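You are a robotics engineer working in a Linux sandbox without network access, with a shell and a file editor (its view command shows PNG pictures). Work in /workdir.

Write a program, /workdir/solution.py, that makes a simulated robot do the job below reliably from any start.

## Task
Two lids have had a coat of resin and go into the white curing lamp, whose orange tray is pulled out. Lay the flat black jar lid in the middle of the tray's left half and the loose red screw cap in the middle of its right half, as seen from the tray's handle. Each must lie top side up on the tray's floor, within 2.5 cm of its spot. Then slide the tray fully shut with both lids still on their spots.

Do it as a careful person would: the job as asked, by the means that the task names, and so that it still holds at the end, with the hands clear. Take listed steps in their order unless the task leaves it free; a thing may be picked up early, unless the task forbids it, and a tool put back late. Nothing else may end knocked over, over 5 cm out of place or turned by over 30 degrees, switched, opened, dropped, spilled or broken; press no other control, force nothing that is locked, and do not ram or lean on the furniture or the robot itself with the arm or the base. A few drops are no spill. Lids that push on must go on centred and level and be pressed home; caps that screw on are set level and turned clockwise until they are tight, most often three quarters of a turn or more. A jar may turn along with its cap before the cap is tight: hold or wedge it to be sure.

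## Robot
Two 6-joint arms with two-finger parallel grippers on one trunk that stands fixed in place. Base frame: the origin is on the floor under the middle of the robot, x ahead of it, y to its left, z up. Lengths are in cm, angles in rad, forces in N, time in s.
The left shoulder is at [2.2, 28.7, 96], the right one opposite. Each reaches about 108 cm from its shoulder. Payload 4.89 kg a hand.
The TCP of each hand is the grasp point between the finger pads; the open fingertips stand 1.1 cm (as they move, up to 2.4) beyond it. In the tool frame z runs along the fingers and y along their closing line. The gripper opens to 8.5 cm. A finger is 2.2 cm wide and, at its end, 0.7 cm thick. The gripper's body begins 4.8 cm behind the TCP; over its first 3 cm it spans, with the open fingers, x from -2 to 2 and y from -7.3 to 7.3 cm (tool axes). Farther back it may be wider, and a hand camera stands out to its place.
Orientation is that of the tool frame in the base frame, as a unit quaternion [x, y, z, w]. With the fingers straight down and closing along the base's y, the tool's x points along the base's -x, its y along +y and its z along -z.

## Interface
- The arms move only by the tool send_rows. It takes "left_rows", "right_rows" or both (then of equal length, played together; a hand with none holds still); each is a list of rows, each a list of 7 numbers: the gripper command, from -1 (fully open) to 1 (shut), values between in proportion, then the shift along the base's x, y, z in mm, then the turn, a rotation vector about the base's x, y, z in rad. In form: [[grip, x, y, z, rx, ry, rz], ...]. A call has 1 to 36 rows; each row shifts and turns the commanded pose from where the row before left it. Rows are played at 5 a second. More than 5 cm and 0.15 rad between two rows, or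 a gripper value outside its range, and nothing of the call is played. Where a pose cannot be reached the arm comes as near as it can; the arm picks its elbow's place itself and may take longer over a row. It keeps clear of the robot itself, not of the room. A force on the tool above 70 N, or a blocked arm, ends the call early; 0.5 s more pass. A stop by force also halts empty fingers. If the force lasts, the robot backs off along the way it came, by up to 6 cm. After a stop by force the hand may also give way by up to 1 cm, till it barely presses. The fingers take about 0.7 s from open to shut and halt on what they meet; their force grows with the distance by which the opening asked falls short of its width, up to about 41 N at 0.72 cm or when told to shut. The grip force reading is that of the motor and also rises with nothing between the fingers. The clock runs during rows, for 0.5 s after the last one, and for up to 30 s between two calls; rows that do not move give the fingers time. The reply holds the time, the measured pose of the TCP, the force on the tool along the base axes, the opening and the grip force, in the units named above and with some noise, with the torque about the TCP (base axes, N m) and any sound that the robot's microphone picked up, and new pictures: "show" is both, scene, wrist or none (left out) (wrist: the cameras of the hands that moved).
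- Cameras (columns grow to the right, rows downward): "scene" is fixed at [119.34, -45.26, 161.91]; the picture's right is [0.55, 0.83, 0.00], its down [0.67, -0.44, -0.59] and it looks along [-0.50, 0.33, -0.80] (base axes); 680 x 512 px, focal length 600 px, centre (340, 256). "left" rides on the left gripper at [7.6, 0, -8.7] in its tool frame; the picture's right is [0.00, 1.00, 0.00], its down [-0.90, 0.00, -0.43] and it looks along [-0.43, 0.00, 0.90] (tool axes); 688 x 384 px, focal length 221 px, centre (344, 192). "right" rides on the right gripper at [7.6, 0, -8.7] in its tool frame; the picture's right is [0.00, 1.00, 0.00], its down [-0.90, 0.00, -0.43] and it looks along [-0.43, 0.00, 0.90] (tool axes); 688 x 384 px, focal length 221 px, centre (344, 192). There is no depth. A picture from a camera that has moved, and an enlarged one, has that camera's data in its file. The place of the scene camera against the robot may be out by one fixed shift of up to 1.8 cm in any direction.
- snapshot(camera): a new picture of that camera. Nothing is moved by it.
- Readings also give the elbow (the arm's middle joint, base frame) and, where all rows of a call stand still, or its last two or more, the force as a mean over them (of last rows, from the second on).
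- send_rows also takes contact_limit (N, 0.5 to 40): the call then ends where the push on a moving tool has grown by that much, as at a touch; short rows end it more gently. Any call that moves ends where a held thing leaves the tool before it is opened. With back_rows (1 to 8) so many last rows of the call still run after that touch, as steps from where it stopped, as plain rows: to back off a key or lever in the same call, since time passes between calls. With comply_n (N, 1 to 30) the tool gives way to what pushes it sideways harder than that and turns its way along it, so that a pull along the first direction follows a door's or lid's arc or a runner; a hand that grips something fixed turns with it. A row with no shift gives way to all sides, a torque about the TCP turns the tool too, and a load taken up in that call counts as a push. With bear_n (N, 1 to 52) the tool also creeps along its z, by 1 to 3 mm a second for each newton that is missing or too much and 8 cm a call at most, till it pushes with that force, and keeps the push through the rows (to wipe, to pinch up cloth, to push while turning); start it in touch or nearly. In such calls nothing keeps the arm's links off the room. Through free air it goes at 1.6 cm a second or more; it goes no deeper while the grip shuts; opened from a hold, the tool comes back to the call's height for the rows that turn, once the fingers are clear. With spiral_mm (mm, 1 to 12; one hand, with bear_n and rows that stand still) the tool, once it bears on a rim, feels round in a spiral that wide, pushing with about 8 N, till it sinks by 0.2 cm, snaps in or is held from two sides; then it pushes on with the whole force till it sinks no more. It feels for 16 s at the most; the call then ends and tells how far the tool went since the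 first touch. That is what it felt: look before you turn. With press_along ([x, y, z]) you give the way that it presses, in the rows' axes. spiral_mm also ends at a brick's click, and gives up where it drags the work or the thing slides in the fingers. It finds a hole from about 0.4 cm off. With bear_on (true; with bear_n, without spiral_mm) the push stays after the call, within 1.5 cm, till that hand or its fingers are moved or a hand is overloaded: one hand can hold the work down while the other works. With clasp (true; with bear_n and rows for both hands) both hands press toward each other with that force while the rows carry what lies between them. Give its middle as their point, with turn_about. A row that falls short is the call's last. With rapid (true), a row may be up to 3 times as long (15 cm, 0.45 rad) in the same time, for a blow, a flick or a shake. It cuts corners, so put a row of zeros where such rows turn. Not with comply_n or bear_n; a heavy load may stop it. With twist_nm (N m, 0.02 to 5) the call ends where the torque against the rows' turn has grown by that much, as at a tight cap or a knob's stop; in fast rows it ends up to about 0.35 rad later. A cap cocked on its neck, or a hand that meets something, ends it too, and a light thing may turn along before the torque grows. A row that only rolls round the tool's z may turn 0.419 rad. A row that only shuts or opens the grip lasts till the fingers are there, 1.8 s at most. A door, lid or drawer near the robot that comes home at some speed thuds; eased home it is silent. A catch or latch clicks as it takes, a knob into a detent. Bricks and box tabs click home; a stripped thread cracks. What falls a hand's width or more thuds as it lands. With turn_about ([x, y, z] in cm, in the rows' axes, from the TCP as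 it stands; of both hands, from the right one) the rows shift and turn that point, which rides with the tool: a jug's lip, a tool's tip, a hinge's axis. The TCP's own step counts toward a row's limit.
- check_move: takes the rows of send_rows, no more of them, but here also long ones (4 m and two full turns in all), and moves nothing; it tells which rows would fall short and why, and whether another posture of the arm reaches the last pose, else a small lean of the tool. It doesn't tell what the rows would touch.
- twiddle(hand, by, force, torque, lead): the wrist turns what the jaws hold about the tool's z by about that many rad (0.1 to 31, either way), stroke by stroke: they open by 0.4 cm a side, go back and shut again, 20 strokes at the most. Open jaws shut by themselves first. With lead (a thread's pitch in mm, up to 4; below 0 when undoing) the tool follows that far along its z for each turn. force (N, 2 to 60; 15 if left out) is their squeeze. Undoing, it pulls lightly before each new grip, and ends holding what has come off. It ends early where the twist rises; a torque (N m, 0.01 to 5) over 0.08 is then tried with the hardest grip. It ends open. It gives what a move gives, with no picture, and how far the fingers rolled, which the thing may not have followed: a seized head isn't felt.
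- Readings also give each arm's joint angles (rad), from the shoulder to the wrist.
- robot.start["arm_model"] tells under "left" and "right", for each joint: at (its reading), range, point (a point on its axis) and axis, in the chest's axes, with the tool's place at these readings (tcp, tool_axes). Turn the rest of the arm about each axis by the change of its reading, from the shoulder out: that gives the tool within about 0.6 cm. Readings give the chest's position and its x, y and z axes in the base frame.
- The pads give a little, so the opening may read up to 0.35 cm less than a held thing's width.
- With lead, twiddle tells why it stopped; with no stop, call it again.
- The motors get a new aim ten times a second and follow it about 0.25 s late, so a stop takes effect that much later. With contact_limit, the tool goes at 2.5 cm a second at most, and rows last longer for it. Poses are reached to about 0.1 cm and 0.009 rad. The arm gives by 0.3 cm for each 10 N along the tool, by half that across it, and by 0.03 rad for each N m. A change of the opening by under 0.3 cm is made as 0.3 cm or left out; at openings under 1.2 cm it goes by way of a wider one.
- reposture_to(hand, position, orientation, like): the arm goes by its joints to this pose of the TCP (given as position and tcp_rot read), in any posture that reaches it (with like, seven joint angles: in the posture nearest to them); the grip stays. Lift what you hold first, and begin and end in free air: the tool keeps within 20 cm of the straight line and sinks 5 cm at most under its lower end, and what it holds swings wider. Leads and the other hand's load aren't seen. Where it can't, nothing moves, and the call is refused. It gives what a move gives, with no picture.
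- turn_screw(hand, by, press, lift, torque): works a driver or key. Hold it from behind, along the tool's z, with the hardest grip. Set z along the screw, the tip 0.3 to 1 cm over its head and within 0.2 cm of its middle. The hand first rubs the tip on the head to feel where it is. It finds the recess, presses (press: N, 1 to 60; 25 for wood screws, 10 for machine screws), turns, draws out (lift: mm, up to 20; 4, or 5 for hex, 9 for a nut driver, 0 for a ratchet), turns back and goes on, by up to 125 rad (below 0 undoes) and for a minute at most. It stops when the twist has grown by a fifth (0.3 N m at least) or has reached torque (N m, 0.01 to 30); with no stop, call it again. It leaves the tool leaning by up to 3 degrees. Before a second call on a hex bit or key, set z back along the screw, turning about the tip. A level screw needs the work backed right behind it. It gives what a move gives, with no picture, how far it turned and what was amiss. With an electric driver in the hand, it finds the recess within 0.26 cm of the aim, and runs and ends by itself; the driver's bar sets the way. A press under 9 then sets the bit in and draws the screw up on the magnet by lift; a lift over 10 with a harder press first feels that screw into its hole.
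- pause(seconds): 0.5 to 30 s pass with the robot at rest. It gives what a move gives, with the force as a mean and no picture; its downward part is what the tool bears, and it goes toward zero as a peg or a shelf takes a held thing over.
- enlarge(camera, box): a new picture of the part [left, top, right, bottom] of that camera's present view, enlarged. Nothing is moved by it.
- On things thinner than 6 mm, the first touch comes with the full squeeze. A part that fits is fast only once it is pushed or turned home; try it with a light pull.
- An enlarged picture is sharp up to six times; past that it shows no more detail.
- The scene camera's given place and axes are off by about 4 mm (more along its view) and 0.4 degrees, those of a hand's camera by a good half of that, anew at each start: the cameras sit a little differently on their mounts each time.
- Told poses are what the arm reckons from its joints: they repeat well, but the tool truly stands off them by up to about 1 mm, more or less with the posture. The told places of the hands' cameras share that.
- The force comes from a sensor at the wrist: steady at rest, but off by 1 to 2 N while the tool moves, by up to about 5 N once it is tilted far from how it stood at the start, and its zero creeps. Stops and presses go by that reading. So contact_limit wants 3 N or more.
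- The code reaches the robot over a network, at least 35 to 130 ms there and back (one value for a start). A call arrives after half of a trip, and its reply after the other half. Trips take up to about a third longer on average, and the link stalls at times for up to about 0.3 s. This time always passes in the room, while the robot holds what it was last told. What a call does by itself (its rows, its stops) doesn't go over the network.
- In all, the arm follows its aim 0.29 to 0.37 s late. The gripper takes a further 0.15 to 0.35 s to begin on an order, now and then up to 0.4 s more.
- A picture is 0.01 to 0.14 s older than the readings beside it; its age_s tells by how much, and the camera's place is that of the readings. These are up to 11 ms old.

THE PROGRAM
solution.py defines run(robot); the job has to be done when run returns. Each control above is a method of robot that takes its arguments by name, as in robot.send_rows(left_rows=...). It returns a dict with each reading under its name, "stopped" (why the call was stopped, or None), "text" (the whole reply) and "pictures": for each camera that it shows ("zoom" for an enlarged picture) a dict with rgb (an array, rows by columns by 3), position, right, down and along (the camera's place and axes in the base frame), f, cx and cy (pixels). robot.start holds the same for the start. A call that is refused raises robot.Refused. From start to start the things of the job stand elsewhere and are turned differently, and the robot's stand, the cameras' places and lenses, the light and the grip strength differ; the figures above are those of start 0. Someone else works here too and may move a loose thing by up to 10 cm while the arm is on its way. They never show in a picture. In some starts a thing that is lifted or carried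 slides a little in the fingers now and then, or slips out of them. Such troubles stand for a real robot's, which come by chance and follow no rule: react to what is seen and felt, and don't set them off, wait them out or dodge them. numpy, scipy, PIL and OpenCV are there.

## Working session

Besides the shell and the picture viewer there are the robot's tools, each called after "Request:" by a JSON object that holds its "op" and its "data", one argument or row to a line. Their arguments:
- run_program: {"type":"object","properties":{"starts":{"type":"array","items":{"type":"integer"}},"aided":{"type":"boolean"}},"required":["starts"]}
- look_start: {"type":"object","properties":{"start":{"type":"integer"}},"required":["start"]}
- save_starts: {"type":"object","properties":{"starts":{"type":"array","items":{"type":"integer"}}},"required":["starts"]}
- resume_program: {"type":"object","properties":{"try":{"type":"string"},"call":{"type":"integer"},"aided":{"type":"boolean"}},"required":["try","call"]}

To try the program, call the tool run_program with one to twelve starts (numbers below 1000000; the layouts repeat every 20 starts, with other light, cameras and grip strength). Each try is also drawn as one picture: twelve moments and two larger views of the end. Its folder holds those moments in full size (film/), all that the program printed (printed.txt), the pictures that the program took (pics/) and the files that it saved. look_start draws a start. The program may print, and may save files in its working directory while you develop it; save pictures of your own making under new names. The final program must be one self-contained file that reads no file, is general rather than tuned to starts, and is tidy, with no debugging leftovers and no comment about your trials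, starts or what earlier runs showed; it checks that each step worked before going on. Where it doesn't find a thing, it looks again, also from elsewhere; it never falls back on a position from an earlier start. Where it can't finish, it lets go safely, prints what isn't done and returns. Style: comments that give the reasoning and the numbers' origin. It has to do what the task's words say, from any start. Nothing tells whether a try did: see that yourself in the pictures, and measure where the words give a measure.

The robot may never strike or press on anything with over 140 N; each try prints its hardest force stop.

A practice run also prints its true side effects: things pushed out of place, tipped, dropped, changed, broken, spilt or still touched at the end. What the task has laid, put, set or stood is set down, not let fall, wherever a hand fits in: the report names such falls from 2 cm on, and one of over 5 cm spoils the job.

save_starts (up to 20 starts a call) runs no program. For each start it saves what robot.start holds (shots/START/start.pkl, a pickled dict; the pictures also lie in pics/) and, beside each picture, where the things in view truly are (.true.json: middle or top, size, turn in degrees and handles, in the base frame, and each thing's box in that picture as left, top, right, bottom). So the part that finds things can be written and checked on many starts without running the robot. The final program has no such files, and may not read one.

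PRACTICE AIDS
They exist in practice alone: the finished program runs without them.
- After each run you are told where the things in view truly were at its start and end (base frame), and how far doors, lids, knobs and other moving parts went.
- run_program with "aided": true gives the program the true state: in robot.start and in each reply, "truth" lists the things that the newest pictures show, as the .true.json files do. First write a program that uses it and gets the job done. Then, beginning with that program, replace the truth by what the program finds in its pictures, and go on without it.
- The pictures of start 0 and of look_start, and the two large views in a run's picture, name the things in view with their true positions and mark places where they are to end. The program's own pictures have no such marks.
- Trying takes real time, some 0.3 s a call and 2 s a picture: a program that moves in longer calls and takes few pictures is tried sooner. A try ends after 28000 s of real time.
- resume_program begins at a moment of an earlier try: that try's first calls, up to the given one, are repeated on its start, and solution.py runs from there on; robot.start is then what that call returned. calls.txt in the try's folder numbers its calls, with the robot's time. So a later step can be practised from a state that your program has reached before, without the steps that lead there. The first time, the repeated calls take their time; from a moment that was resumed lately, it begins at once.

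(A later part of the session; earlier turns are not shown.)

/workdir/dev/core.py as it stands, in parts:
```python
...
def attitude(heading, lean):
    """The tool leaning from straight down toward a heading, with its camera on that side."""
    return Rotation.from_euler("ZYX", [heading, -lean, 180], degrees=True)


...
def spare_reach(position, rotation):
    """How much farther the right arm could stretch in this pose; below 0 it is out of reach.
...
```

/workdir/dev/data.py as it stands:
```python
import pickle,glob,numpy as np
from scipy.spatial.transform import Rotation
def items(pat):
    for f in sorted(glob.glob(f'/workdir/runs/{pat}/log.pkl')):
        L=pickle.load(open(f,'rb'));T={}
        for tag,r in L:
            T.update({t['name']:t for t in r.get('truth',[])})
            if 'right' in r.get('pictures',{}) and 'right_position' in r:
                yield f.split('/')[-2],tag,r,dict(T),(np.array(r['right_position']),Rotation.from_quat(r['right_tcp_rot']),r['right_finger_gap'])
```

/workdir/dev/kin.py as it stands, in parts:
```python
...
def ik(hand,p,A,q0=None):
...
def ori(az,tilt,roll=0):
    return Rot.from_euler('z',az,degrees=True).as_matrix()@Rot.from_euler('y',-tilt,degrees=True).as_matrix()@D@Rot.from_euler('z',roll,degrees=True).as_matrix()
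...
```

```bash
cd /workdir && ls . dev runs && cat dev/build.sh dev/wrap.py && wc -l dev/core.py && sed -n 1,420p dev/core.py
```

```text
.:
dev
pics
runs
shots
solution.py
start0

dev:
a.png
aided1.py
aided_flip.py
b.png
build.sh
core.py
data.py
geo.py
kin.py
m0.png
m1.png
m2.png
m3.png
mont.py
see.py
show.py
t1.py
t2.py
t3.py
t4.py
t5.py
t6.py
t7.py
t8.py
wrap.py

runs:
002_start4
003_start4
004_start20
004_start21
004_start22
004_start23
004_start25
004_start26
005_start22
#!/bin/sh
# build.sh dev [extra.py] | final
cd /workdir
if [ "$1" = final ]; then grep -v '# DEV$' dev/core.py > solution.py; else cat dev/core.py dev/wrap.py $2 > solution.py; fi
python3 -m py_compile solution.py; rm -rf __pycache__


# ======== DEV WRAPPER
import pickle, sys, time
_TXT, _LOG = [], []
np.set_printoptions(precision=2, suppress=True, linewidth=200)
def note(*a):
    _TXT.append('      # ' + ' '.join('%.2f' % x if isinstance(x, (float, np.floating)) else str(x) for x in a))
class _Spy:
    def __init__(self, robot):
        self.r, self.start, self.Refused = robot, robot.start, robot.Refused
        self.T = {t['name']: t for t in robot.start.get('truth', [])}
        self.last = robot.start
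    def __getattr__(self, name):
        def call(**k):
            r = getattr(self.r, name)(**k)
            f, names = sys._getframe(1), []
            while f and f.f_code.co_name != 'run': names.append(f.f_code.co_name); f = f.f_back
            tag = '<'.join(names[:3])
            self.T.update({t['name']: t for t in r.get('truth', [])})
            if 'right_position' in r: self.last = r
            if r.get('pictures'): _LOG.append((tag, {**self.last, **r, 'truth': list(self.T.values())}))
            tr = [(self.T[n]['centre'], self.T[n]['tilt']) for n in ('jar lid', 'resin canister cap') if n in self.T]
            if 'curing lamp drawer' in self.T: tr.append(self.T['curing lamp drawer']['now'])
            if 'right_position' in r:
                ex = [l[:75] for l in r['text'].split('\n') if not l.startswith(('left', 'right', 'chest', 't:'))]
                _TXT.append(f"{r['t']} {tag} {r['right_position']} gap {r['right_finger_gap']} F{r['right_contact_force']} {tr or ''} {ex or ''}")
            else: _TXT.append(f"   pic{len(_LOG)-1} {tag} {tr or ''}")
            return r
        return call
_run = run
def run(robot):
    try: _run(_Spy(robot))
    finally:
        open('steps.txt', 'w').write('\n'.join(_TXT) + '\n'); pickle.dump(_LOG, open('log.pkl', 'wb'))
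624 dev/core.py
"""Lay two lids in the curing lamp's tray and slide the tray shut.

The right hand does the job. The tray is at the end of its reach, so the tool has to lean
forward over the tray's tall front panel, and it picks a lid up with that same lean to keep it
level. The hand is rolled half a turn: its camera then stays clear of the panel and looks
nearly straight down. Lengths are in cm, forces in N, headings and leans in degrees.
"""
from collections import namedtuple
from itertools import product

import cv2
import numpy as np
from scipy.ndimage import map_coordinates
from scipy.optimize import least_squares
from scipy.spatial.transform import Rotation

UP = np.array([0.0, 0.0, 1.0])

# The lids. Seen from the handle, side +1 is the tray's left half.
Lid = namedtuple("Lid", "name red height side")
LIDS = (Lid("black jar lid", False, 1.5, +1), Lid("red screw cap", True, 2.1, -1))
RADIUS = 2.53

# The lamp's measures, in the tray's frame: the origin is on the table under the middle of the
# orange panel's front face, x points into the lamp, y to the left.
PANEL_HALF, PANEL_FOOT, PANEL_TOP = 10.05, 0.55, 8.0
FLOOR = 1.4                      # the tray's floor over the table
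INSIDE = (0.9, 14.4, 8.3)        # the floor's front and back end, and half its width
SPOT = (7.4, 3.9)                # the middle of the floor's left half
HANDLE = (-2.9, 0.0, 5.0)        # the middle of the handle's bar, which is 1 cm thick
TRAVEL = 12.5                    # from pulled out to shut
LAMP_BOXES = np.array([          # (low corner, high corner) with y mirrored
    [(0.0, -1, 0), (0.5, 10.0, 7.9)],        # panel
    [(-3.4, -1, 4.5), (0.0, 4.4, 5.5)],      # handle
    [(0.5, 8.3, 0), (14.8, 8.7, 2.7)],       # the tray's side walls
    [(14.4, -1, 0), (14.8, 8.7, 2.7)],       # its back wall
    [(13.0, -1, 7.5), (29.0, 10.0, 9.6)],    # the housing's roof
    [(13.0, 8.9, 0), (29.0, 10.0, 9.6)]])    # its sides

# The gripper. A lid is held in the middle of the pads' last 2.2 cm, which at a lid's width
# is 0.95 cm beyond the TCP, with the fingers' lowest corner just off the ground.
FULL_GAP, PAD_HALF, GRIP_POINT, TIP_ROOM = 8.5, 1.1, 0.95, 0.22
SQUEEZE_GAP = 2 * RADIUS - 0.9   # the full force comes at 0.72 cm short of the width
LOOSE_GAP = 2 * RADIUS + 0.8     # free of the lid, and still inside the tray's wall
CRUISE = 12.2                    # TCP over the table: a held lid clears the panel by 1.7 cm

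WOOD = (0.30, 0.54)              # the table's log(red / green) and log(green / blue)


class GiveUp(Exception):
    """The job can't be carried on; the text says why."""


def unit(v):
    return v / np.maximum(np.linalg.norm(v, axis=-1, keepdims=True), 1e-9)


def toward(heading):
    return np.array([np.cos(np.radians(heading)), np.sin(np.radians(heading)), 0.0])


def apart(a, b):
    """The level distance between points."""
    return np.linalg.norm((np.asarray(a) - b)[..., :2], axis=-1)


def grid(reach, step):
    ticks = np.arange(-reach, reach + step / 2, step)
    return np.array([(x, y, 0.0) for x in ticks for y in ticks])


def spokes(axes, count):
    """For each axis, unit vectors all round it."""
    first = unit(np.cross(axes, [0.36, 0.48, -0.8]))
    turns = np.linspace(0, 2 * np.pi, count, endpoint=False)[:, None]
    return first[..., None, :] * np.cos(turns) + np.cross(axes, first)[..., None, :] * np.sin(turns)


class Tray:
    """The tray's frame in the base frame."""

    def __init__(self, origin, heading):
        self.origin, self.heading = np.array(origin, float), float(heading)
        self.table = self.origin[2]
        self.axes = np.array([toward(heading), toward(heading + 90), UP])

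    def to_base(self, points):
        return np.asarray(points, float) @ self.axes + self.origin

    def from_base(self, points):
        return (points - self.origin) @ self.axes.T

    def holds(self, points):
        x, y, _ = self.from_base(points).T
        return (x > 0) & (x < INSIDE[1]) & (np.abs(y) < INSIDE[2])

    def spot(self, lid):
        """Where the lid's centre is to end."""
        return self.to_base([SPOT[0], SPOT[1] * lid.side, FLOOR + lid.height / 2])

    def clearance(self, points):
        """The least distance from the points to the lamp; below 0 inside it."""
        local = self.from_base(points)[:, None]
        local[..., 1] = np.abs(local[..., 1])
        beyond = np.maximum(LAMP_BOXES[:, 0] - local, local - LAMP_BOXES[:, 1])
        return (np.linalg.norm(np.maximum(beyond, 0), axis=2)
                + np.minimum(beyond.max(axis=2), 0)).min()


# ---------------------------------------------------------------- the hand's shape and reach

def attitude(heading, lean):
    """The tool leaning from straight down toward a heading, with its camera on that side."""
    return Rotation.from_euler("ZYX", [heading, -lean, 180], degrees=True)


def fingertip(gap):
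    """How far the tips stand beyond the TCP: they swing out on an arc as they shut."""
    return np.interp(gap, [0, 2.5, 5.1, 7.0, FULL_GAP], [2.4, 2.35, 2.05, 1.6, 1.1])


def finger_sections(gap):
    """The corners of both fingers' cross-sections from tip to root: [side, section, corner]."""
    tip, half = fingertip(gap), gap / 2
    sections = [(PAD_HALF, half, half + 0.75, tip), (PAD_HALF, half, half + 1.4, tip - 3.5),
                (1.4, half, half + 3.0, tip - 4.6), (1.95, 0.9, half + 3.5, -6.3)]
    return np.array([[[(x, side * y, z) for x in (-width, 0, width) for y in (inner, outer)]
                      for width, inner, outer, z in sections] for side in (-1, 1)])


def hand_points(gap):
    """Points on the fingers, on the block under the wrist and on the camera (tool frame)."""
    sections = finger_sections(gap)
    fingers = np.linspace(sections[:, :-1], sections[:, 1:], 8).reshape(-1, 3)
    block = product(np.linspace(-5.4, -2, 7), (-2.5, 2.5), (-8.5, -10.5, -12.5))
    camera = product((6.4, 9.6), (-2, 2), (-8.2, -11.5))
    return np.vstack([fingers, list(block), list(camera)])


def spare_reach(position, rotation):
    """How much farther the right arm could stretch in this pose; below 0 it is out of reach.

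    The lengths are those of robot.start["arm_model"]: the shoulder's axes cross at
    (6, -42, 96), upper arm and forearm make 81.7, the wrist steps 13.4 aside and 10 on, and
    the tool is 24.2 long. The last joint ends 5 degrees short of half a turn; 7 are kept.
    """
    x, _, z = rotation.as_matrix().T
    wrist = position - 24.2 * z - (6.0, -42.0, 96.0)
    pan = np.arctan2(wrist[1], wrist[0]) - np.arcsin(13.4 / max(np.hypot(*wrist[:2]), 13.4))
    aside = toward(np.degrees(pan) + 90)
    onward = unit(np.cross(z, aside))
    if -90 < np.degrees(np.arctan2(np.cross(onward, x) @ z, onward @ x)) < 7:
        return -np.inf
    return 81.7 - np.linalg.norm(wrist - 10.0 * onward - 13.4 * aside)


class Grip(namedtuple("Grip", "heading lean ahead high")):
    """A hold across a lying lid, so much ahead of its middle and higher than the deepest."""

    def pose(self, lid, centre):
        rotation, lean = attitude(self.heading, self.lean), np.radians(self.lean)
        drop = fingertip(2 * RADIUS) * np.cos(lean) + PAD_HALF * abs(np.sin(lean))
        return (centre + toward(self.heading) * (self.ahead - GRIP_POINT * np.sin(lean))
                + UP * (drop + TIP_ROOM + self.high - lid.height / 2)), rotation


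# ---------------------------------------------------------------- seeing

def sample(image, pixels):
    return map_coordinates(image, [pixels[..., 1], pixels[..., 0]], order=1)


class View:
    """A picture with its camera. Colours are log ratios, which light and shade leave alone."""

    def __init__(self, picture, shift=0.0):
        self.eye = np.array(picture["position"], float) + shift
        self.axes = np.array([picture[k] for k in ("right", "down", "along")], float)
        self.focal = picture["f"]
        self.centre = np.array([picture["cx"], picture["cy"]]) - 0.5
        logs = np.log(cv2.GaussianBlur(np.float32(picture["rgb"]), (0, 0), 0.7) + 5)
        self.light = logs.mean(axis=2)
        self.red, self.yellow = logs[..., 0] - logs[..., 1], logs[..., 1] - logs[..., 2]
        wood = (np.abs(self.red - WOOD[0]) < 0.2) & (np.abs(self.yellow - WOOD[1]) < 0.25)
        if wood.mean() > 0.2:    # the wood in view takes out the camera's colour cast
            self.red += WOOD[0] - np.median(self.red[wood])
            self.yellow += WOOD[1] - np.median(self.yellow[wood])
        self.open = np.ones_like(self.light)

    def project(self, points):
        local = (points - self.eye) @ self.axes.T
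        return self.centre + self.focal * local[..., :2] / np.maximum(local[..., 2:], 0.1)

    def hide_hand(self, position, rotation, gap):
        """Mark what the hand covers: it is as black as the jar lid."""
        parts = [side[k:k + 2].reshape(-1, 3) for side in finger_sections(gap) for k in range(3)]
        palm = list(product((-1.7, 1.7), (-3, 3), (-4.8, -7.0)))
        for part in parts + [palm]:
            pixels = np.int32(self.project(position + rotation.apply(part)).round())
            cv2.fillConvexPoly(self.open, cv2.convexHull(pixels), 0)
        self.open = cv2.erode(self.open, np.ones((9, 9), np.uint8))

    def likeness(self, lid):
        """0 to 1 for each pixel. The jar lid is told by having no hue, as it may glare white."""
        if lid.red:    # the cap reads about 1.2, pink 0.45, wood and orange below 0
            return np.clip((self.red - np.abs(self.yellow)) / 0.7, 0, 1)
        return np.clip(1.5 - np.hypot(self.red - 0.05, self.yellow - 0.05) / 0.3, 0, 1)


def mount_error(view, position, rotation, gap):
    """How far the hand's camera sits off its told place (tool axes).

    The pads' grey rims, 4 cm long and 1.25 cm toward the camera, are always in view: find
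    the shift that lays their inner and rear edges on the steps from black to grey.
    """
    heel, edge, inward = fingertip(gap) - 4.0, [], []
    for side in (-1, 1):
        edge += [(1.25, side * gap / 2, heel + z) for z in np.linspace(0.3, 3.2, 12)]
        edge += [(1.25, side * (gap / 2 + y), heel) for y in np.linspace(0.15, 0.55, 6)]
        inward += [(0, side * 0.1, 0)] * 12 + [(0, 0, 0.1)] * 6
    edge, inward = position + rotation.apply(edge), rotation.apply(inward)
    best = np.zeros(3)
    for step in (0.1, 0.02):
        shifts = best + step * (np.indices((17, 17, 17)).reshape(3, -1).T - 8)
        seen = edge - rotation.apply(shifts)[:, None]
        contrast = np.tanh(sample(view.light, view.project(seen + inward))
                           - sample(view.light, view.project(seen - inward))).mean(axis=1)
        best = shifts[contrast.argmax()]
    return best if contrast.max() > 0.45 else np.zeros(3)


def find_tray(view, table=None):
    """The tray whose panel best fills an orange patch, or None; its size gives the distance."""
    orange = np.uint8((view.red > 0.65) & (view.yellow > 0.6 * view.red) & (view.open > 0))
    orange = cv2.morphologyEx(orange, cv2.MORPH_OPEN, np.ones((3, 3), np.uint8))
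    patches, _ = cv2.findContours(orange, cv2.RETR_EXTERNAL, cv2.CHAIN_APPROX_NONE)
    ways = spokes(UP, 24)[:, :2].T

    def tray(pose):
        return Tray([pose[0], pose[1], pose[2] if table is None else table], pose[3])

    def corners(pose):
        return view.project(tray(pose).to_base(
            [(0, PANEL_HALF, PANEL_FOOT), (0, PANEL_HALF, PANEL_TOP),
             (0, -PANEL_HALF, PANEL_TOP), (0, -PANEL_HALF, PANEL_FOOT)]))

    def extent_misses(pose, outline):
        return (corners(pose) @ ways).max(axis=0) - (outline @ ways).max(axis=0)

    def edge_misses(pose, outline):
        quad = corners(pose)
        normals = unit(np.roll(quad, -1, axis=0) - quad)[:, ::-1] * (1, -1)
        return ((outline[:, None] - quad) * normals).sum(axis=2).max(axis=1) + 0.5

    for patch in sorted(patches, key=cv2.contourArea, reverse=True)[:3]:
        if cv2.contourArea(patch) < 400:
            break
        hull = cv2.convexHull(patch)    # leave out the notches that the handle makes
        outline = np.array([p for p in patch[:, 0].astype(float)
                            if cv2.pointPolygonTest(hull, tuple(p), True) < 4])
        sight = np.append(outline.mean(axis=0) - view.centre, view.focal) @ view.axes
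        sight *= 2 * PANEL_HALF / np.ptp(outline, axis=0).max()
        pose = [*(view.eye + sight - UP * PANEL_TOP / 2), np.degrees(np.arctan2(sight[1], sight[0]))]
        pose = least_squares(extent_misses, pose, args=(outline,)).x
        pose = least_squares(edge_misses, pose, args=(outline,), loss="cauchy").x
        filled = cv2.contourArea(patch) / max(cv2.contourArea(np.float32(corners(pose))), 1)
        if np.mean(np.abs(edge_misses(pose, outline)) < 2.5) > 0.7 and 0.7 < filled < 1.15:
            return tray(pose)
    return None


def outline_match(view, lid, centres, axes, slack, count):
    """For each pose, the share of the lid's outline that shows as an edge (1 at best)."""
    out = spokes(axes, count)
    to_eye = view.eye - centres
    waist = centres[:, None] + RADIUS * out
    # The outline runs along the far rim where the side is in view, else along the near rim.
    side_seen = np.sign(((view.eye - waist) * out).sum(axis=2, keepdims=True))
    nearer = axes * np.sign((to_eye * axes).sum(axis=1, keepdims=True))
    rim = view.project(waist - side_seen * nearer[:, None] * lid.height / 2)
    ring, middle = view.project(waist), view.project(centres)[:, None]
    normal = unit(np.roll(ring, -1, axis=1) - np.roll(ring, 1, axis=1))[..., ::-1] * (1, -1)
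    normal *= np.sign((normal * (ring - middle)).sum(axis=2, keepdims=True))
    normal *= np.maximum(slack * view.focal / np.linalg.norm(to_eye, axis=1), 1.5)[:, None, None]
    inner, outer, like = rim - normal, rim + normal, view.likeness(lid)
    step = sample(like, inner) - sample(like, outer)
    if not lid.red:    # on the grey tray, black differs only by being darker
        step = np.maximum(step, sample(view.light, outer) - sample(view.light, inner))
    seen = sample(view.open, inner) * sample(view.open, outer)
    edge = np.tanh(step / 0.4) * sample(like, (rim + middle) / 2)
    return (edge * seen).sum(axis=1) / np.maximum(seen.sum(axis=1), 0.7 * count)


def find_lying(view, lid, tray, near, reach):
    """The centre of the lid lying flat on the table or in the tray, or None."""
    best = np.array(near, float)
    for span, step, slack, count in ((reach, 0.4, 0.45, 16), (0.4, 0.05, 0.2, 48)):
        centres = best + grid(span, step)
        centres[:, 2] = tray.table + FLOOR * tray.holds(centres) + lid.height / 2
        centres = centres[sample(view.likeness(lid) * view.open, view.project(centres)) > 0.4]
        if not len(centres):
            return None
        best = centres[outline_match(view, lid, centres, UP[None], slack, count).argmax()]
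    score = outline_match(view, lid, best[None], UP[None], 0.3, 48)[0]
    note("find", lid.name, best, score)  # DEV
    return best if score > 0.65 else None


def shows_hollow(view, lid, centre):
    """Whether the lid lies upside down: then its 0.3 cm wall rings a darker hollow."""
    top, out = centre + UP * lid.height / 2, spokes(UP, 72)
    wall, hollow = (sample(view.light, view.project(top + (RADIUS - inset) * out))
                    for inset in (0.2, 0.5))
    note("hollow", lid.name, np.median(wall - hollow))  # DEV
    return np.median(wall - hollow) > 0.2


# ---------------------------------------------------------------- moving

class Hand:
    """The right hand, with its latest readings."""

    def __init__(self, robot):
        self.robot, self.command, self.mount = robot, -1.0, np.zeros(3)
        self.read(robot.start)

    def read(self, reply):
        self.position = np.array(reply["right_position"], float)
        self.rotation = Rotation.from_quat(reply["right_tcp_rot"])
        self.gap = reply["right_finger_gap"]
        return reply["stopped"]

    def move(self, *poses, step=3.0, touch=None):
        """Go straight from pose to pose, by step cm a row. Returns why it stopped, or None."""
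        rows, position, rotation = [], self.position, self.rotation
        for goal, facing in poses:
            shift, turn = goal - position, (facing * rotation.inv()).as_rotvec()
            count = int(max(np.linalg.norm(shift) / step, np.linalg.norm(turn) / 0.12)) + 1
            rows += [[self.command, *(shift * 10 / count).tolist(), *(turn / count).tolist()]] * count
            position, rotation = goal, facing
        rows.append([self.command] + [0.0] * 6)    # the arm lags by 0.3 s; let it settle
        limit = {"contact_limit": touch} if touch else {}
        for first in range(0, len(rows), 36):
            stopped = self.read(self.robot.send_rows(right_rows=rows[first:first + 36], **limit))
            if stopped:
                return stopped
        return None

    def shift(self, by, **how):
        return self.move((self.position + by, self.rotation), **how)

    def open_to(self, gap):
        if abs(1 - 2 * gap / FULL_GAP - self.command) > 0.01:
            self.command = 1 - 2 * gap / FULL_GAP
            self.read(self.robot.send_rows(right_rows=[[self.command] + [0.0] * 6] * 2))

    def holds_lid(self):
        """Empty fingers reach the squeezing gap; a lid keeps them near its own width."""
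        return SQUEEZE_GAP + 0.25 < self.gap < 2 * RADIUS + 0.45

    def look(self):
        picture = self.robot.snapshot(camera="right")["pictures"]["right"]
        view = View(picture, self.rotation.apply(self.mount))
        view.hide_hand(self.position, self.rotation, self.gap)
        return view

    def look_closely(self, view, centre):
        """An enlarged view of the 8 cm round a point of the present view."""
        pixels = np.clip(view.project(centre + 4 * spokes(UP, 16)), 0, view.light.shape[::-1])
        box = [int(edge) for edge in (*pixels.min(axis=0), *pixels.max(axis=0))]
        picture = self.robot.enlarge(camera="right", box=box)["pictures"]["zoom"]
        return View(picture, self.rotation.apply(self.mount))


def reachable(position, heading, lean):
    """The pose at this position that is in reach and nearest to the attitude wished for."""
    for turn, more in sorted(product(range(0, 61, 2), range(0, 31, 2)), key=sum):
        rotation = attitude(heading - turn, min(lean + more, 50))
        if spare_reach(position, rotation) > 0.5:
            return position, rotation
    raise GiveUp(f"the hand can't reach {np.round(position, 1)}")


# ---------------------------------------------------------------- the job

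class Job:
    def __init__(self, robot):
        self.robot, self.hand = robot, Hand(robot)
        self.tray = None
        self.seen = {}        # where each lid was last seen
        self.placed = []      # the lids last seen top side up on their spots
        self.is_shut = False

    # ------------------------------------------------------------ getting about

    def get_ready(self):
        """Lift both hands over the tallest things, the left one aside, and roll the right."""
        x, y, z = self.robot.start["left_position"]
        self.robot.send_rows(left_rows=[[-1, 0, 0, max(114 - z, 0), 0, 0, 0]] * 10
                             + [[-1, 0, max(42 - y, 0), 0, 0, 0, 0]] * 10)
        self.hand.shift(UP * (108 - self.hand.position[2]))
        position, rotation = reachable(np.array([76.0, -20.0, 108.0]), 0, 36)
        self.hand.read(self.robot.reposture_to(
            hand="right", position=position.tolist(), orientation=rotation.as_quat().tolist(),
            like=[0.1, 0.4, 0.0, 1.5, 2.4, 1.6, -2.9]))    # elbow up, as at the start
        if np.linalg.norm(self.hand.position - position) > 2:
            raise GiveUp("the right arm did not get to its working posture")
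        self.hand.mount = mount_error(self.hand.look(), self.hand.position, self.hand.rotation,
                                      self.hand.gap)
        note("mount", self.hand.mount)  # DEV

    def travel(self, position, rotation):
        """Go up to cruising height, across, and down to the pose."""
        height = self.tray.table + CRUISE
        start, end = (np.append(p[:2], max(p[2], height)) for p in (self.hand.position, position))
        return self.hand.move((start, self.hand.rotation), (end, rotation), (position, rotation))

    def look_down_on(self, point, height):
        """A view from over the point, with the TCP so high over the table."""
        position = np.append(point[:2], self.tray.table + height) - 3 * toward(self.tray.heading)
```

```bash
cd /workdir && sed -n '421,$p' dev/core.py
```

```text
        self.travel(*reachable(position, self.tray.heading, 30))
        return self.hand.look()

    # ------------------------------------------------------------ finding things

    def find_lamp(self):
        """Look over the space in front of the robot, from further places if need be."""
        for place in ((76, -20), (62, -20), (70, 5), (70, -45), (48, -30)):
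            self.hand.move(reachable(np.array([*place, 108.0]), 0, 36))
            self.tray = find_tray(self.hand.look())
            if self.tray:
                self.view_tray(table=None)
                return
        raise GiveUp("the lamp's orange tray is nowhere to be seen")

    def view_tray(self, table):
        """Measure the tray anew from close in front, where its floor shows behind the panel."""
        for place in ((-8, 0, 14), (-12, -4, 16), (-17, 3, 22)):
            self.travel(*reachable(self.tray.to_base(place), self.tray.heading, 45))
            view = self.hand.look()
            tray = find_tray(view, table)
            if tray:
                note("tray", tray.origin, tray.heading)  # DEV
                self.tray = tray
                return view
        raise GiveUp("the tray is no longer to be seen")

    def search(self, lid):
        """The lid's centre, looked for round its last place and then ever more widely."""
        near = self.seen.get(lid, self.tray.to_base((-16, 0, 0)))
        places = [(near, CRUISE if lid in self.seen else 24), (near - 6 * self.tray.axes[0], 24)]
        places += [(self.tray.to_base((x, y, 0)), 26)
                   for x, y in ((2, 0), (-16, -14), (-16, 14), (-34, 0))]
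        for point, height in places:
            view = self.look_down_on(point, height)
            centre = find_lying(view, lid, self.tray, point, 30)
            if centre is not None:
                return view, centre
        raise GiveUp(f"the {lid.name} is nowhere to be seen lying flat")

    def inspect(self, lid):
        """The lid's centre as seen from straight above, and whether it is upside down."""
        for _ in range(4):
            view, centre = self.search(lid)
            self.seen[lid] = centre
            if apart(centre, view.eye) < 5:
                break
        return centre, self.upside_down(view, lid, centre)

    def upside_down(self, view, lid, centre):
        close = self.hand.look_closely(view, centre)
        exact = find_lying(close, lid, self.tray, centre, 0.4)
        return shows_hollow(close, lid, centre if exact is None else exact)

    def check_tray(self):
        """Note which lids lie top side up on their spots. 1.5 cm leaves 1 for errors."""
        view = self.view_tray(self.tray.table)
        self.placed = []
        for lid in LIDS:
            centre = find_lying(view, lid, self.tray, self.tray.spot(lid), 4)
            if centre is not None:
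                self.seen[lid] = centre
                if apart(centre, self.tray.spot(lid)) < 1.5 and not self.upside_down(view, lid, centre):
                    self.placed.append(lid)

    # ------------------------------------------------------------ planning a hold

    def room(self, lid, poses, gap):
        """The hand's least leeway in these poses: to the lamp, the other lid and its reach."""
        points = np.vstack([p + rotation.apply(hand_points(gap)) for p, rotation in poses])
        leeways = [self.tray.clearance(points)] + [2 * spare_reach(*pose) - 0.2 for pose in poses]
        for other, centre in self.seen.items():
            if other != lid:
                leeways.append(np.maximum(apart(points, centre) - RADIUS,
                                          points[:, 2] - centre[2] - other.height / 2).min())
        return min(leeways)

    def best_grip(self, lid, centre, grips, gap):
        """Of grips in order of liking, the first with the most room, up to 0.6 cm."""
        best, most = None, -np.inf
        for grip in grips:
            position, rotation = grip.pose(lid, centre)
            room = min(self.room(lid, [(position + UP * z, rotation) for z in (0, 2, 4)], gap), 0.6)
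            if room > most + 0.01:
                best, most = grip, room
            if most >= 0.6:
                break
        note("grip", best, most)  # DEV
        return best if most > 0 else None

    # ------------------------------------------------------------ handling a lid

    def pick(self, lid, centre, grip, gap):
        """Close on the lid, after a last look that it still lies between the fingers."""
        position, rotation = grip.pose(lid, centre)
        self.hand.open_to(gap)
        self.travel(position + 6 * UP, rotation)
        for drop in (True, False):
            now = find_lying(self.hand.look(), lid, self.tray, centre, 12)
            if now is None or apart(now, centre) > 0.6:
                self.seen[lid] = centre if now is None else now
                return False
            if self.hand.move(grip.pose(lid, now), touch=5):
                return False
        self.hand.open_to(SQUEEZE_GAP)
        if not self.hand.holds_lid():
            self.hand.open_to(gap)
            return False
        return True

    def lower(self, position, rotation):
        """Let the held lid down till the ground bears it. Tells whether it got there."""
        self.hand.move((position + 0.8 * UP, rotation), touch=5)
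        for touch in (3.5, 6):    # the sensor's noise may end the first try too high
            if not self.hand.holds_lid():
                return False
            self.hand.move((position - 0.7 * UP, rotation), step=0.12, touch=touch)
            if self.hand.position[2] < position[2] + 0.4:
                break
        return self.hand.holds_lid()

    def put(self, lid, centre, grip):
        """Carry the held lid over and set it down; if it is lost, note where."""
        position, rotation = grip.pose(lid, centre)
        above = np.append(position[:2], self.tray.table + CRUISE) - 0.6 * toward(grip.heading)
        self.travel(above, rotation)
        if self.hand.holds_lid():
            self.lower(position, rotation)
        self.seen[lid] = np.append(self.hand.position[:2], centre[2])
        self.hand.open_to(LOOSE_GAP)
        if apart(self.hand.position, above) < 2:
            self.hand.move((above, rotation), step=1.5)

    def bring(self, lid):
        """One try at getting the lid nearer to lying top side up on its spot."""
        centre, upside_down = self.inspect(lid)
        if upside_down:
            raise GiveUp("upside down")
        spot, heading = self.tray.spot(lid), self.tray.heading
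        laying = self.best_grip(lid, spot, [Grip(heading - turn, lean, 0, 0) for turn in range(0, 31, 2)
                                            for lean in range(20, 41)], LOOSE_GAP)
        if laying is None:
            raise GiveUp(f"the hand has no room over the spot of the {lid.name}")
        gap = LOOSE_GAP if self.tray.holds(centre) else 7.0
        taking = self.best_grip(lid, centre, [laying._replace(heading=heading - turn)
                                              for turn in range(0, 91, 3)], gap)
        if taking is None:
            raise GiveUp(f"the hand has no room round the {lid.name}")
        if self.pick(lid, centre, taking, gap):
            self.put(lid, spot, laying)
            self.check_tray()

    def load(self):
        for _ in range(14):
            waiting = [lid for lid in LIDS if lid not in self.placed]
            if not waiting:
                return
            self.bring(waiting[0])
        raise GiveUp("the lids did not stay on their spots")

    # ------------------------------------------------------------ shutting the tray

    def shut(self):
        """Push the handle home with the ends of the shut fingers, too slowly to shift a lid."""
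        pulled_out, inward = self.tray, self.tray.axes[0]
        self.hand.open_to(0)
        for force in (8, 14):    # the tray slides at about 1 N
            left = TRAVEL - pulled_out.from_base(self.tray.origin)[0]
            bar = self.tray.to_base(HANDLE)
            _, rotation = reachable(bar + (left - 1) * inward, self.tray.heading, 48)
            touching = bar - rotation.apply([0, 0, fingertip(0) + 0.5])
            self.travel(touching - 3 * inward + 2 * UP, rotation)
            self.hand.move((touching - 1.5 * inward, rotation), touch=force)
            self.hand.move((touching + (left - 0.8) * inward, rotation), step=0.4, touch=force)
            felt = self.hand.move((touching + (left + 1.5) * inward, rotation), step=0.1, touch=force)
            self.hand.shift(UP - 4 * inward, step=1.5)
            self.tray = Tray(pulled_out.origin + TRAVEL * inward, pulled_out.heading)
            self.view_tray(self.tray.table)
            if felt and pulled_out.from_base(self.tray.origin)[0] > TRAVEL - 0.3:
                self.is_shut = True
                return
        raise GiveUp("the tray does not slide home")

    def let_go(self):
        """Set down what is still held, right where it is, and lift the hand clear."""
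        if self.hand.holds_lid():
            self.hand.shift(UP * (self.tray.table - self.hand.position[2]), step=0.3, touch=5)
            self.hand.open_to(LOOSE_GAP)
        if self.tray:
            self.hand.shift(UP * max(self.tray.table + CRUISE - self.hand.position[2], 0), touch=10)


def run(robot):
    job = Job(robot)
    try:
        job.get_ready()
        job.find_lamp()
        job.load()
        job.shut()
        print("Done: both lids lie on their spots and the tray is shut.")
    except (GiveUp, robot.Refused) as why:
        undone = [f"the {lid.name} is not on its spot" for lid in LIDS if lid not in job.placed]
        print(f"Not done: {', '.join(undone + ['the tray is not shut'])} ({why}).")
        job.let_go()
```

```bash
cd /workdir; cat dev/t8.py; cat dev/kin.py
```

```text
import sys
sys.path.insert(0,'dev')
import core; from core import *
core.note=lambda *a:None
from data import items
np.set_printoptions(precision=2,suppress=True,linewidth=200)
E={}
for run,tag,r,T,hand in items('004*'):
    if tag=='survey': m=mount_error(View(r['pictures']['right']),*hand)
    if tag in('survey','panel','back','front'):
        v=View(r['pictures']['right'],hand[1].apply(m));v.hide_hand(*hand);H=np.array(T['curing lamp drawer']['handles'][0])
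        t=find_tray(v);E.setdefault(tag,[]).append([*(t.to_base(HANDLE)-H),t.heading])
for k,e in E.items():print(k,np.mean(e,0),np.std(e,0))
core.note=print
class R: start={'right_position':[0,0,0],'right_tcp_rot':[0,1,0,0],'right_finger_gap':8}
import time
for o in([99,-17,78],[94,-17,78],[94,-12,78]):
    j=Job(R);j.tray=Tray(o,0)
    for lid in LIDS:
        t=time.time()
        g=j.best_grip(lid,j.tray.spot(lid),[Grip(-turn, lean, 0, 0) for turn in range(0, 31, 2) for lean in range(20, 41)],LOOSE_GAP)
        p,r=g.pose(lid,j.tray.spot(lid));print(spare_reach(p,r),spare_reach(p+[-.6,0,8.3],r),time.time()-t)
import numpy as np, pickle
from scipy.spatial.transform import Rotation as Rot
from scipy.optimize import least_squares
s=pickle.load(open('/workdir/shots/0/start.pkl','rb'))
def fk(hand,q,pts=False):
    m=s['arm_model'][hand]
    R=np.eye(3);t=np.zeros(3);P=[]
    for i in range(7):
        a=np.array(m['axis'][i]);p=np.array(m['point'][i])
        P.append(R@p+t+[0,0,96])
        if np.linalg.norm(a)<.5: continue
        r=Rot.from_rotvec(a/np.linalg.norm(a)*(q[i]-m['at'][i])).as_matrix()
        t=R@(p-r@p)+t;R=R@r
    p=R@np.array(m['tcp'])+t+[0,0,96]; A=R@np.array(m['tool_axes']).T
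    return (p,A,np.array(P)) if pts else (p,A)
def ik(hand,p,A,q0=None):
    m=s['arm_model'][hand]
    q0=np.array(m['at'] if q0 is None else q0,float)
    idx=[0,1,3,4,5,6];rg=np.array(m['range'])[idx]
    def f(x):
        q=np.zeros(7);q[idx]=x
        pp,AA=fk(hand,q)
        return np.r_[pp-p,30*Rot.from_matrix(AA@A.T).as_rotvec()]
    r=least_squares(f,np.clip(q0[idx],rg[:,0]+1e-6,rg[:,1]-1e-6),bounds=(rg[:,0],rg[:,1]))
    q=np.zeros(7);q[idx]=r.x
    return q,np.linalg.norm(r.fun)
D=np.diag([-1.,1,-1])
def ori(az,tilt,roll=0):
    return Rot.from_euler('z',az,degrees=True).as_matrix()@Rot.from_euler('y',-tilt,degrees=True).as_matrix()@D@Rot.from_euler('z',roll,degrees=True).as_matrix()
if __name__=='__main__':
    np.set_printoptions(precision=2,suppress=True)
    for p in [(106.4,-13,80.8),(106.4,-21,80.8),(101.4,-8,80.8),(106.4,-13,92),(108,-17,83)]:
        for az in (0,15):
          for tilt in (20,30,35,40,45,50,60):
            out=[]
            for roll in (0,180):
                best=None
                for q6 in ((0,) if roll==0 else (-3,3)):
                    q0=np.array(s['arm_model']['right']['at']);q0[6]=q6
                    q,e=ik('right',np.array(p),ori(az,tilt,roll),q0)
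                    if best is None or e<best[1]:best=(q,e)
                out.append(f'{best[0]} {best[1]:.2f}')
            print(p,az,tilt,*out)
```

```bash
cd /workdir && sed -i "s/'right_finger_gap':8}/'right_finger_gap':8,'stopped':None}/" dev/t8.py && cat > dev/t9.py <<'E'
import sys
sys.path.insert(0,'dev')
import core; from core import *
import kin
np.set_printoptions(precision=2,suppress=True,linewidth=200)
print(np.abs(attitude(-10,30).as_matrix()-kin.ori(-10,30,180)).max())
for p in [(106,-13,82),(106,-21,82),(82,-10,80.5),(85,-24,80.5),(76,-20,108),(70,-45,108)]:
  for az in (6,0,-4,-10,-20,-85):
    for tilt in (30,36):
        q0=np.array([0.1,0.4,0,1.5,2.4,1.6,-2.9])
        q,e=kin.ik('right',np.array(p),kin.ori(az,tilt,180),q0)
        print(p,az,tilt,q,round(e,2),round(spare_reach(np.array(p,float),attitude(az,tilt)),2))
E
python3 dev/t9.py; python3 dev/t8.py
```

```text
1.942890293094024e-16
(106, -13, 82) 6 30 [ 0.16  1.53  0.    0.03  2.1   1.6  -3.05] 1.43 -inf
(106, -13, 82) 6 36 [ 0.17  1.46  0.    0.23  2.32  1.62 -3.05] 1.18 -inf
(106, -13, 82) 0 30 [ 0.17  1.53  0.    0.03  2.1   1.65 -2.99] 1.06 -1.22
(106, -13, 82) 0 36 [ 0.18  1.49  0.    0.17  2.28  1.67 -3.  ] 0.0 0.29
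(106, -13, 82) -4 30 [ 0.18  1.53  0.    0.03  2.1   1.69 -2.93] 1.28 -1.48
(106, -13, 82) -4 36 [ 0.19  1.56  0.    0.03  2.2   1.72 -2.93] 0.03 -0.02
(106, -13, 82) -10 30 [ 0.19  1.53  0.    0.03  2.09  1.74 -2.83] 1.7 -1.97
(106, -13, 82) -10 36 [ 0.2   1.56  0.    0.03  2.19  1.79 -2.83] 0.53 -0.6
(106, -13, 82) -20 30 [ 0.21  1.53  0.    0.03  2.07  1.82 -2.66] 2.57 -3.02
(106, -13, 82) -20 36 [ 0.22  1.55  0.    0.03  2.16  1.88 -2.67] 1.58 -1.81
(106, -13, 82) -85 30 [ 0.25  1.49  0.    0.03  1.7   2.06 -1.51] 11.51 -14.97
(106, -13, 82) -85 36 [ 0.27  1.51  0.    0.03  1.7   2.16 -1.51] 11.97 -15.6
(106, -21, 82) 6 30 [ 0.09  1.4   0.    0.31  2.23  1.59 -3.05] 3.26 -inf
(106, -21, 82) 6 36 [ 0.09  1.33  0.    0.5   2.46  1.58 -3.05] 3.24 -inf
(106, -21, 82) 0 30 [ 0.09  1.4   0.    0.3   2.23  1.62 -3.05] 0.37 -inf
(106, -21, 82) 0 36 [ 0.09  1.34  0.    0.49  2.46  1.63 -3.05] 0.46 -inf
(106, -21, 82) -4 30 [ 0.09  1.41  0.    0.27  2.21  1.65 -3.  ] 0.0 0.76
(106, -21, 82) -4 36 [ 0.1   1.35  0.    0.47  2.44  1.67 -3.  ] 0.0 2.27
(106, -21, 82) -10 30 [ 0.11  1.46  0.    0.19  2.15  1.71 -2.89] 0.0 0.35
(106, -21, 82) -10 36 [ 0.12  1.37  0.    0.42  2.4   1.74 -2.9 ] 0.0 1.78
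(106, -21, 82) -20 30 [ 0.13  1.53  0.    0.03  2.04  1.8  -2.72] 0.5 -0.58
(106, -21, 82) -20 36 [ 0.14  1.44  0.    0.26  2.28  1.85 -2.73] 0.0 0.71
(106, -21, 82) -85 30 [ 0.18  1.49  0.    0.03  1.69  2.07 -1.57] 9.31 -12.08
(106, -21, 82) -85 36 [ 0.2   1.51  0.    0.03  1.7   2.17 -1.57] 9.66 -12.54
(82, -10, 80.5) 6 30 [ 0.26  0.87  0.    1.46  2.85  1.65 -3.01] 0.0 20.69
(82, -10, 80.5) 6 36 [ 0.26  0.88  0.    1.51  3.02  1.66 -3.01] 0.0 22.14
(82, -10, 80.5) 0 30 [ 0.28  0.88  0.    1.44  2.82  1.71 -2.9 ] 0.0 20.24
(82, -10, 80.5) 0 36 [ 0.28  0.89  0.    1.49  2.99  1.74 -2.91] 0.0 21.61
(82, -10, 80.5) -4 30 [ 0.29  0.88  0.    1.43  2.8   1.75 -2.83] 0.0 19.88
(82, -10, 80.5) -4 36 [ 0.3   0.9   0.    1.48  2.97  1.78 -2.84] 0.0 21.19
(82, -10, 80.5) -10 30 [ 0.3   0.89  0.    1.4   2.77  1.8  -2.72] 0.0 19.25
(82, -10, 80.5) -10 36 [ 0.32  0.9   0.    1.45  2.92  1.85 -2.73] 0.0 20.45
(82, -10, 80.5) -20 30 [ 0.33  0.9   0.    1.35  2.68  1.89 -2.53] 0.0 17.98
(82, -10, 80.5) -20 36 [ 0.35  0.92  0.    1.39  2.82  1.96 -2.55] 0.0 19.0
(82, -10, 80.5) -85 30 [ 0.38  1.13  0.    0.73  1.69  2.07 -1.24] 0.0 5.34
(82, -10, 80.5) -85 36 [ 0.4   1.17  0.    0.66  1.61  2.16 -1.19] 0.0 4.36
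(85, -24, 80.5) 6 30 [ 0.08  0.84  0.    1.51  2.88  1.59 -3.05] 3.64 -inf
(85, -24, 80.5) 6 36 [ 0.08  0.86  0.    1.57  3.05  1.59 -3.05] 3.62 -inf
(85, -24, 80.5) 0 30 [ 0.07  0.84  0.    1.52  2.88  1.61 -3.05] 0.76 -inf
(85, -24, 80.5) 0 36 [ 0.08  0.86  0.    1.57  3.05  1.62 -3.05] 0.82 -inf
(85, -24, 80.5) -4 30 [ 0.08  0.85  0.    1.51  2.87  1.65 -3.01] 0.0 22.15
(85, -24, 80.5) -4 36 [ 0.09  0.86  0.    1.56  3.04  1.66 -3.02] 0.0 23.6
(85, -24, 80.5) -10 30 [ 0.1   0.85  0.    1.49  2.85  1.71 -2.9 ] 0.0 21.7
(85, -24, 80.5) -10 36 [ 0.11  0.87  0.    1.54  3.02  1.73 -2.91] 0.0 23.07
(85, -24, 80.5) -20 30 [ 0.13  0.86  0.    1.46  2.8   1.8  -2.72] 0.0 20.7
(85, -24, 80.5) -20 36 [ 0.14  0.88  0.    1.5   2.95  1.85 -2.73] 0.0 21.91
(85, -24, 80.5) -85 30 [ 0.21  1.03  0.    0.95  1.91  2.09 -1.43] 0.0 8.96
(85, -24, 80.5) -85 36 [ 0.23  1.06  0.    0.92  1.87  2.19 -1.39] 0.0 8.39
(76, -20, 108) 6 30 [ 0.14  0.35  0.    1.54  2.4   1.61 -3.05] 1.85 -inf
(76, -20, 108) 6 36 [ 0.14  0.33  0.    1.62  2.58  1.61 -3.05] 1.88 -inf
(76, -20, 108) 0 30 [ 0.14  0.35  0.    1.53  2.4   1.64 -3.02] 0.0 22.83
(76, -20, 108) 0 36 [ 0.15  0.33  0.    1.62  2.57  1.66 -3.02] 0.0 -inf
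(76, -20, 108) -4 30 [ 0.16  0.35  0.    1.52  2.39  1.68 -2.94] 0.0 22.53
(76, -20, 108) -4 36 [ 0.17  0.34  0.    1.6   2.56  1.71 -2.95] 0.0 24.82
(76, -20, 108) -10 30 [ 0.18  0.36  0.    1.5   2.37  1.74 -2.83] 0.0 21.98
(76, -20, 108) -10 36 [ 0.19  0.35  0.    1.58  2.53  1.78 -2.84] 0.0 24.17
(76, -20, 108) -20 30 [ 0.21  0.39  0.    1.46  2.3   1.84 -2.65] 0.0 20.79
(76, -20, 108) -20 36 [ 0.23  0.38  0.    1.53  2.46  1.9  -2.66] 0.0 22.77
(76, -20, 108) -85 30 [ 0.28  0.68  0.    0.87  1.43  2.08 -1.34] 0.0 7.61
(76, -20, 108) -85 36 [ 0.31  0.7   0.    0.85  1.39  2.18 -1.3 ] 0.0 7.25
(70, -45, 108) 6 30 [-0.18  0.14  0.    1.8   2.47  1.56 -3.05] 11.93 -inf
(70, -45, 108) 6 36 [-0.2   0.13  0.    1.89  2.66  1.52 -3.05] 11.76 -inf
(70, -45, 108) 0 30 [-0.19  0.14  0.    1.8   2.47  1.58 -3.05] 9.12 -inf
(70, -45, 108) 0 36 [-0.21  0.13  0.    1.88  2.65  1.55 -3.05] 9.01 -inf
(70, -45, 108) -4 30 [-0.2   0.14  0.    1.8   2.47  1.59 -3.05] 7.24 -inf
(70, -45, 108) -4 36 [-0.21  0.12  0.    1.88  2.64  1.57 -3.05] 7.16 -inf
(70, -45, 108) -10 30 [-0.22  0.14  0.    1.8   2.46  1.6  -3.05] 4.42 -inf
(70, -45, 108) -10 36 [-0.22  0.12  0.    1.88  2.63  1.59 -3.05] 4.4 -inf
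(70, -45, 108) -20 30 [-0.24  0.13  0.    1.81  2.46  1.63 -3.04] 0.0 -inf
(70, -45, 108) -20 36 [-0.23  0.12  0.    1.88  2.63  1.64 -3.05] 0.0 -inf
(70, -45, 108) -85 30 [-0.07  0.33  0.    1.45  1.87  2.09 -1.75] 0.0 20.44
(70, -45, 108) -85 36 [-0.04  0.34  0.    1.47  1.9   2.19 -1.72] 0.0 21.01
survey [ 0.22  0.1  -0.22  0.03] [0.05 0.11 0.08 0.18]
panel [-0.06  0.06  0.2   0.08] [0.04 0.08 0.04 0.13]
front [-0.08  0.01  0.19  0.18] [0.04 0.05 0.05 0.12]
back [-0.03  0.13  0.2   0.16] [0.03 0.09 0.08 0.17]
grip Grip(heading=0, lean=36, ahead=0, high=0) 0.5242915967421431
0.46893760962151987 0.6499653331389226 0.4727795124053955
grip Grip(heading=-4, lean=30, ahead=0, high=0) 0.6
0.8004957680062574 0.7600520406578539 0.06922316551208496
grip Grip(heading=0, lean=21, ahead=0, high=0) 0.5349147438171266
0.7980714382715632 0.43336015815761186 0.39452481269836426
grip Grip(heading=-4, lean=20, ahead=0, high=0) 0.6
2.4540055701695422 2.0517192627069676 0.0454103946685791
grip Grip(heading=0, lean=26, ahead=0, high=0) 0.5342857142857147
0.7251404801336747 0.510789941957313 0.3437049388885498
grip Grip(heading=-4, lean=20, ahead=0, high=0) 0.6
1.109254842104562 0.711356192085205 0.04315042495727539
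```

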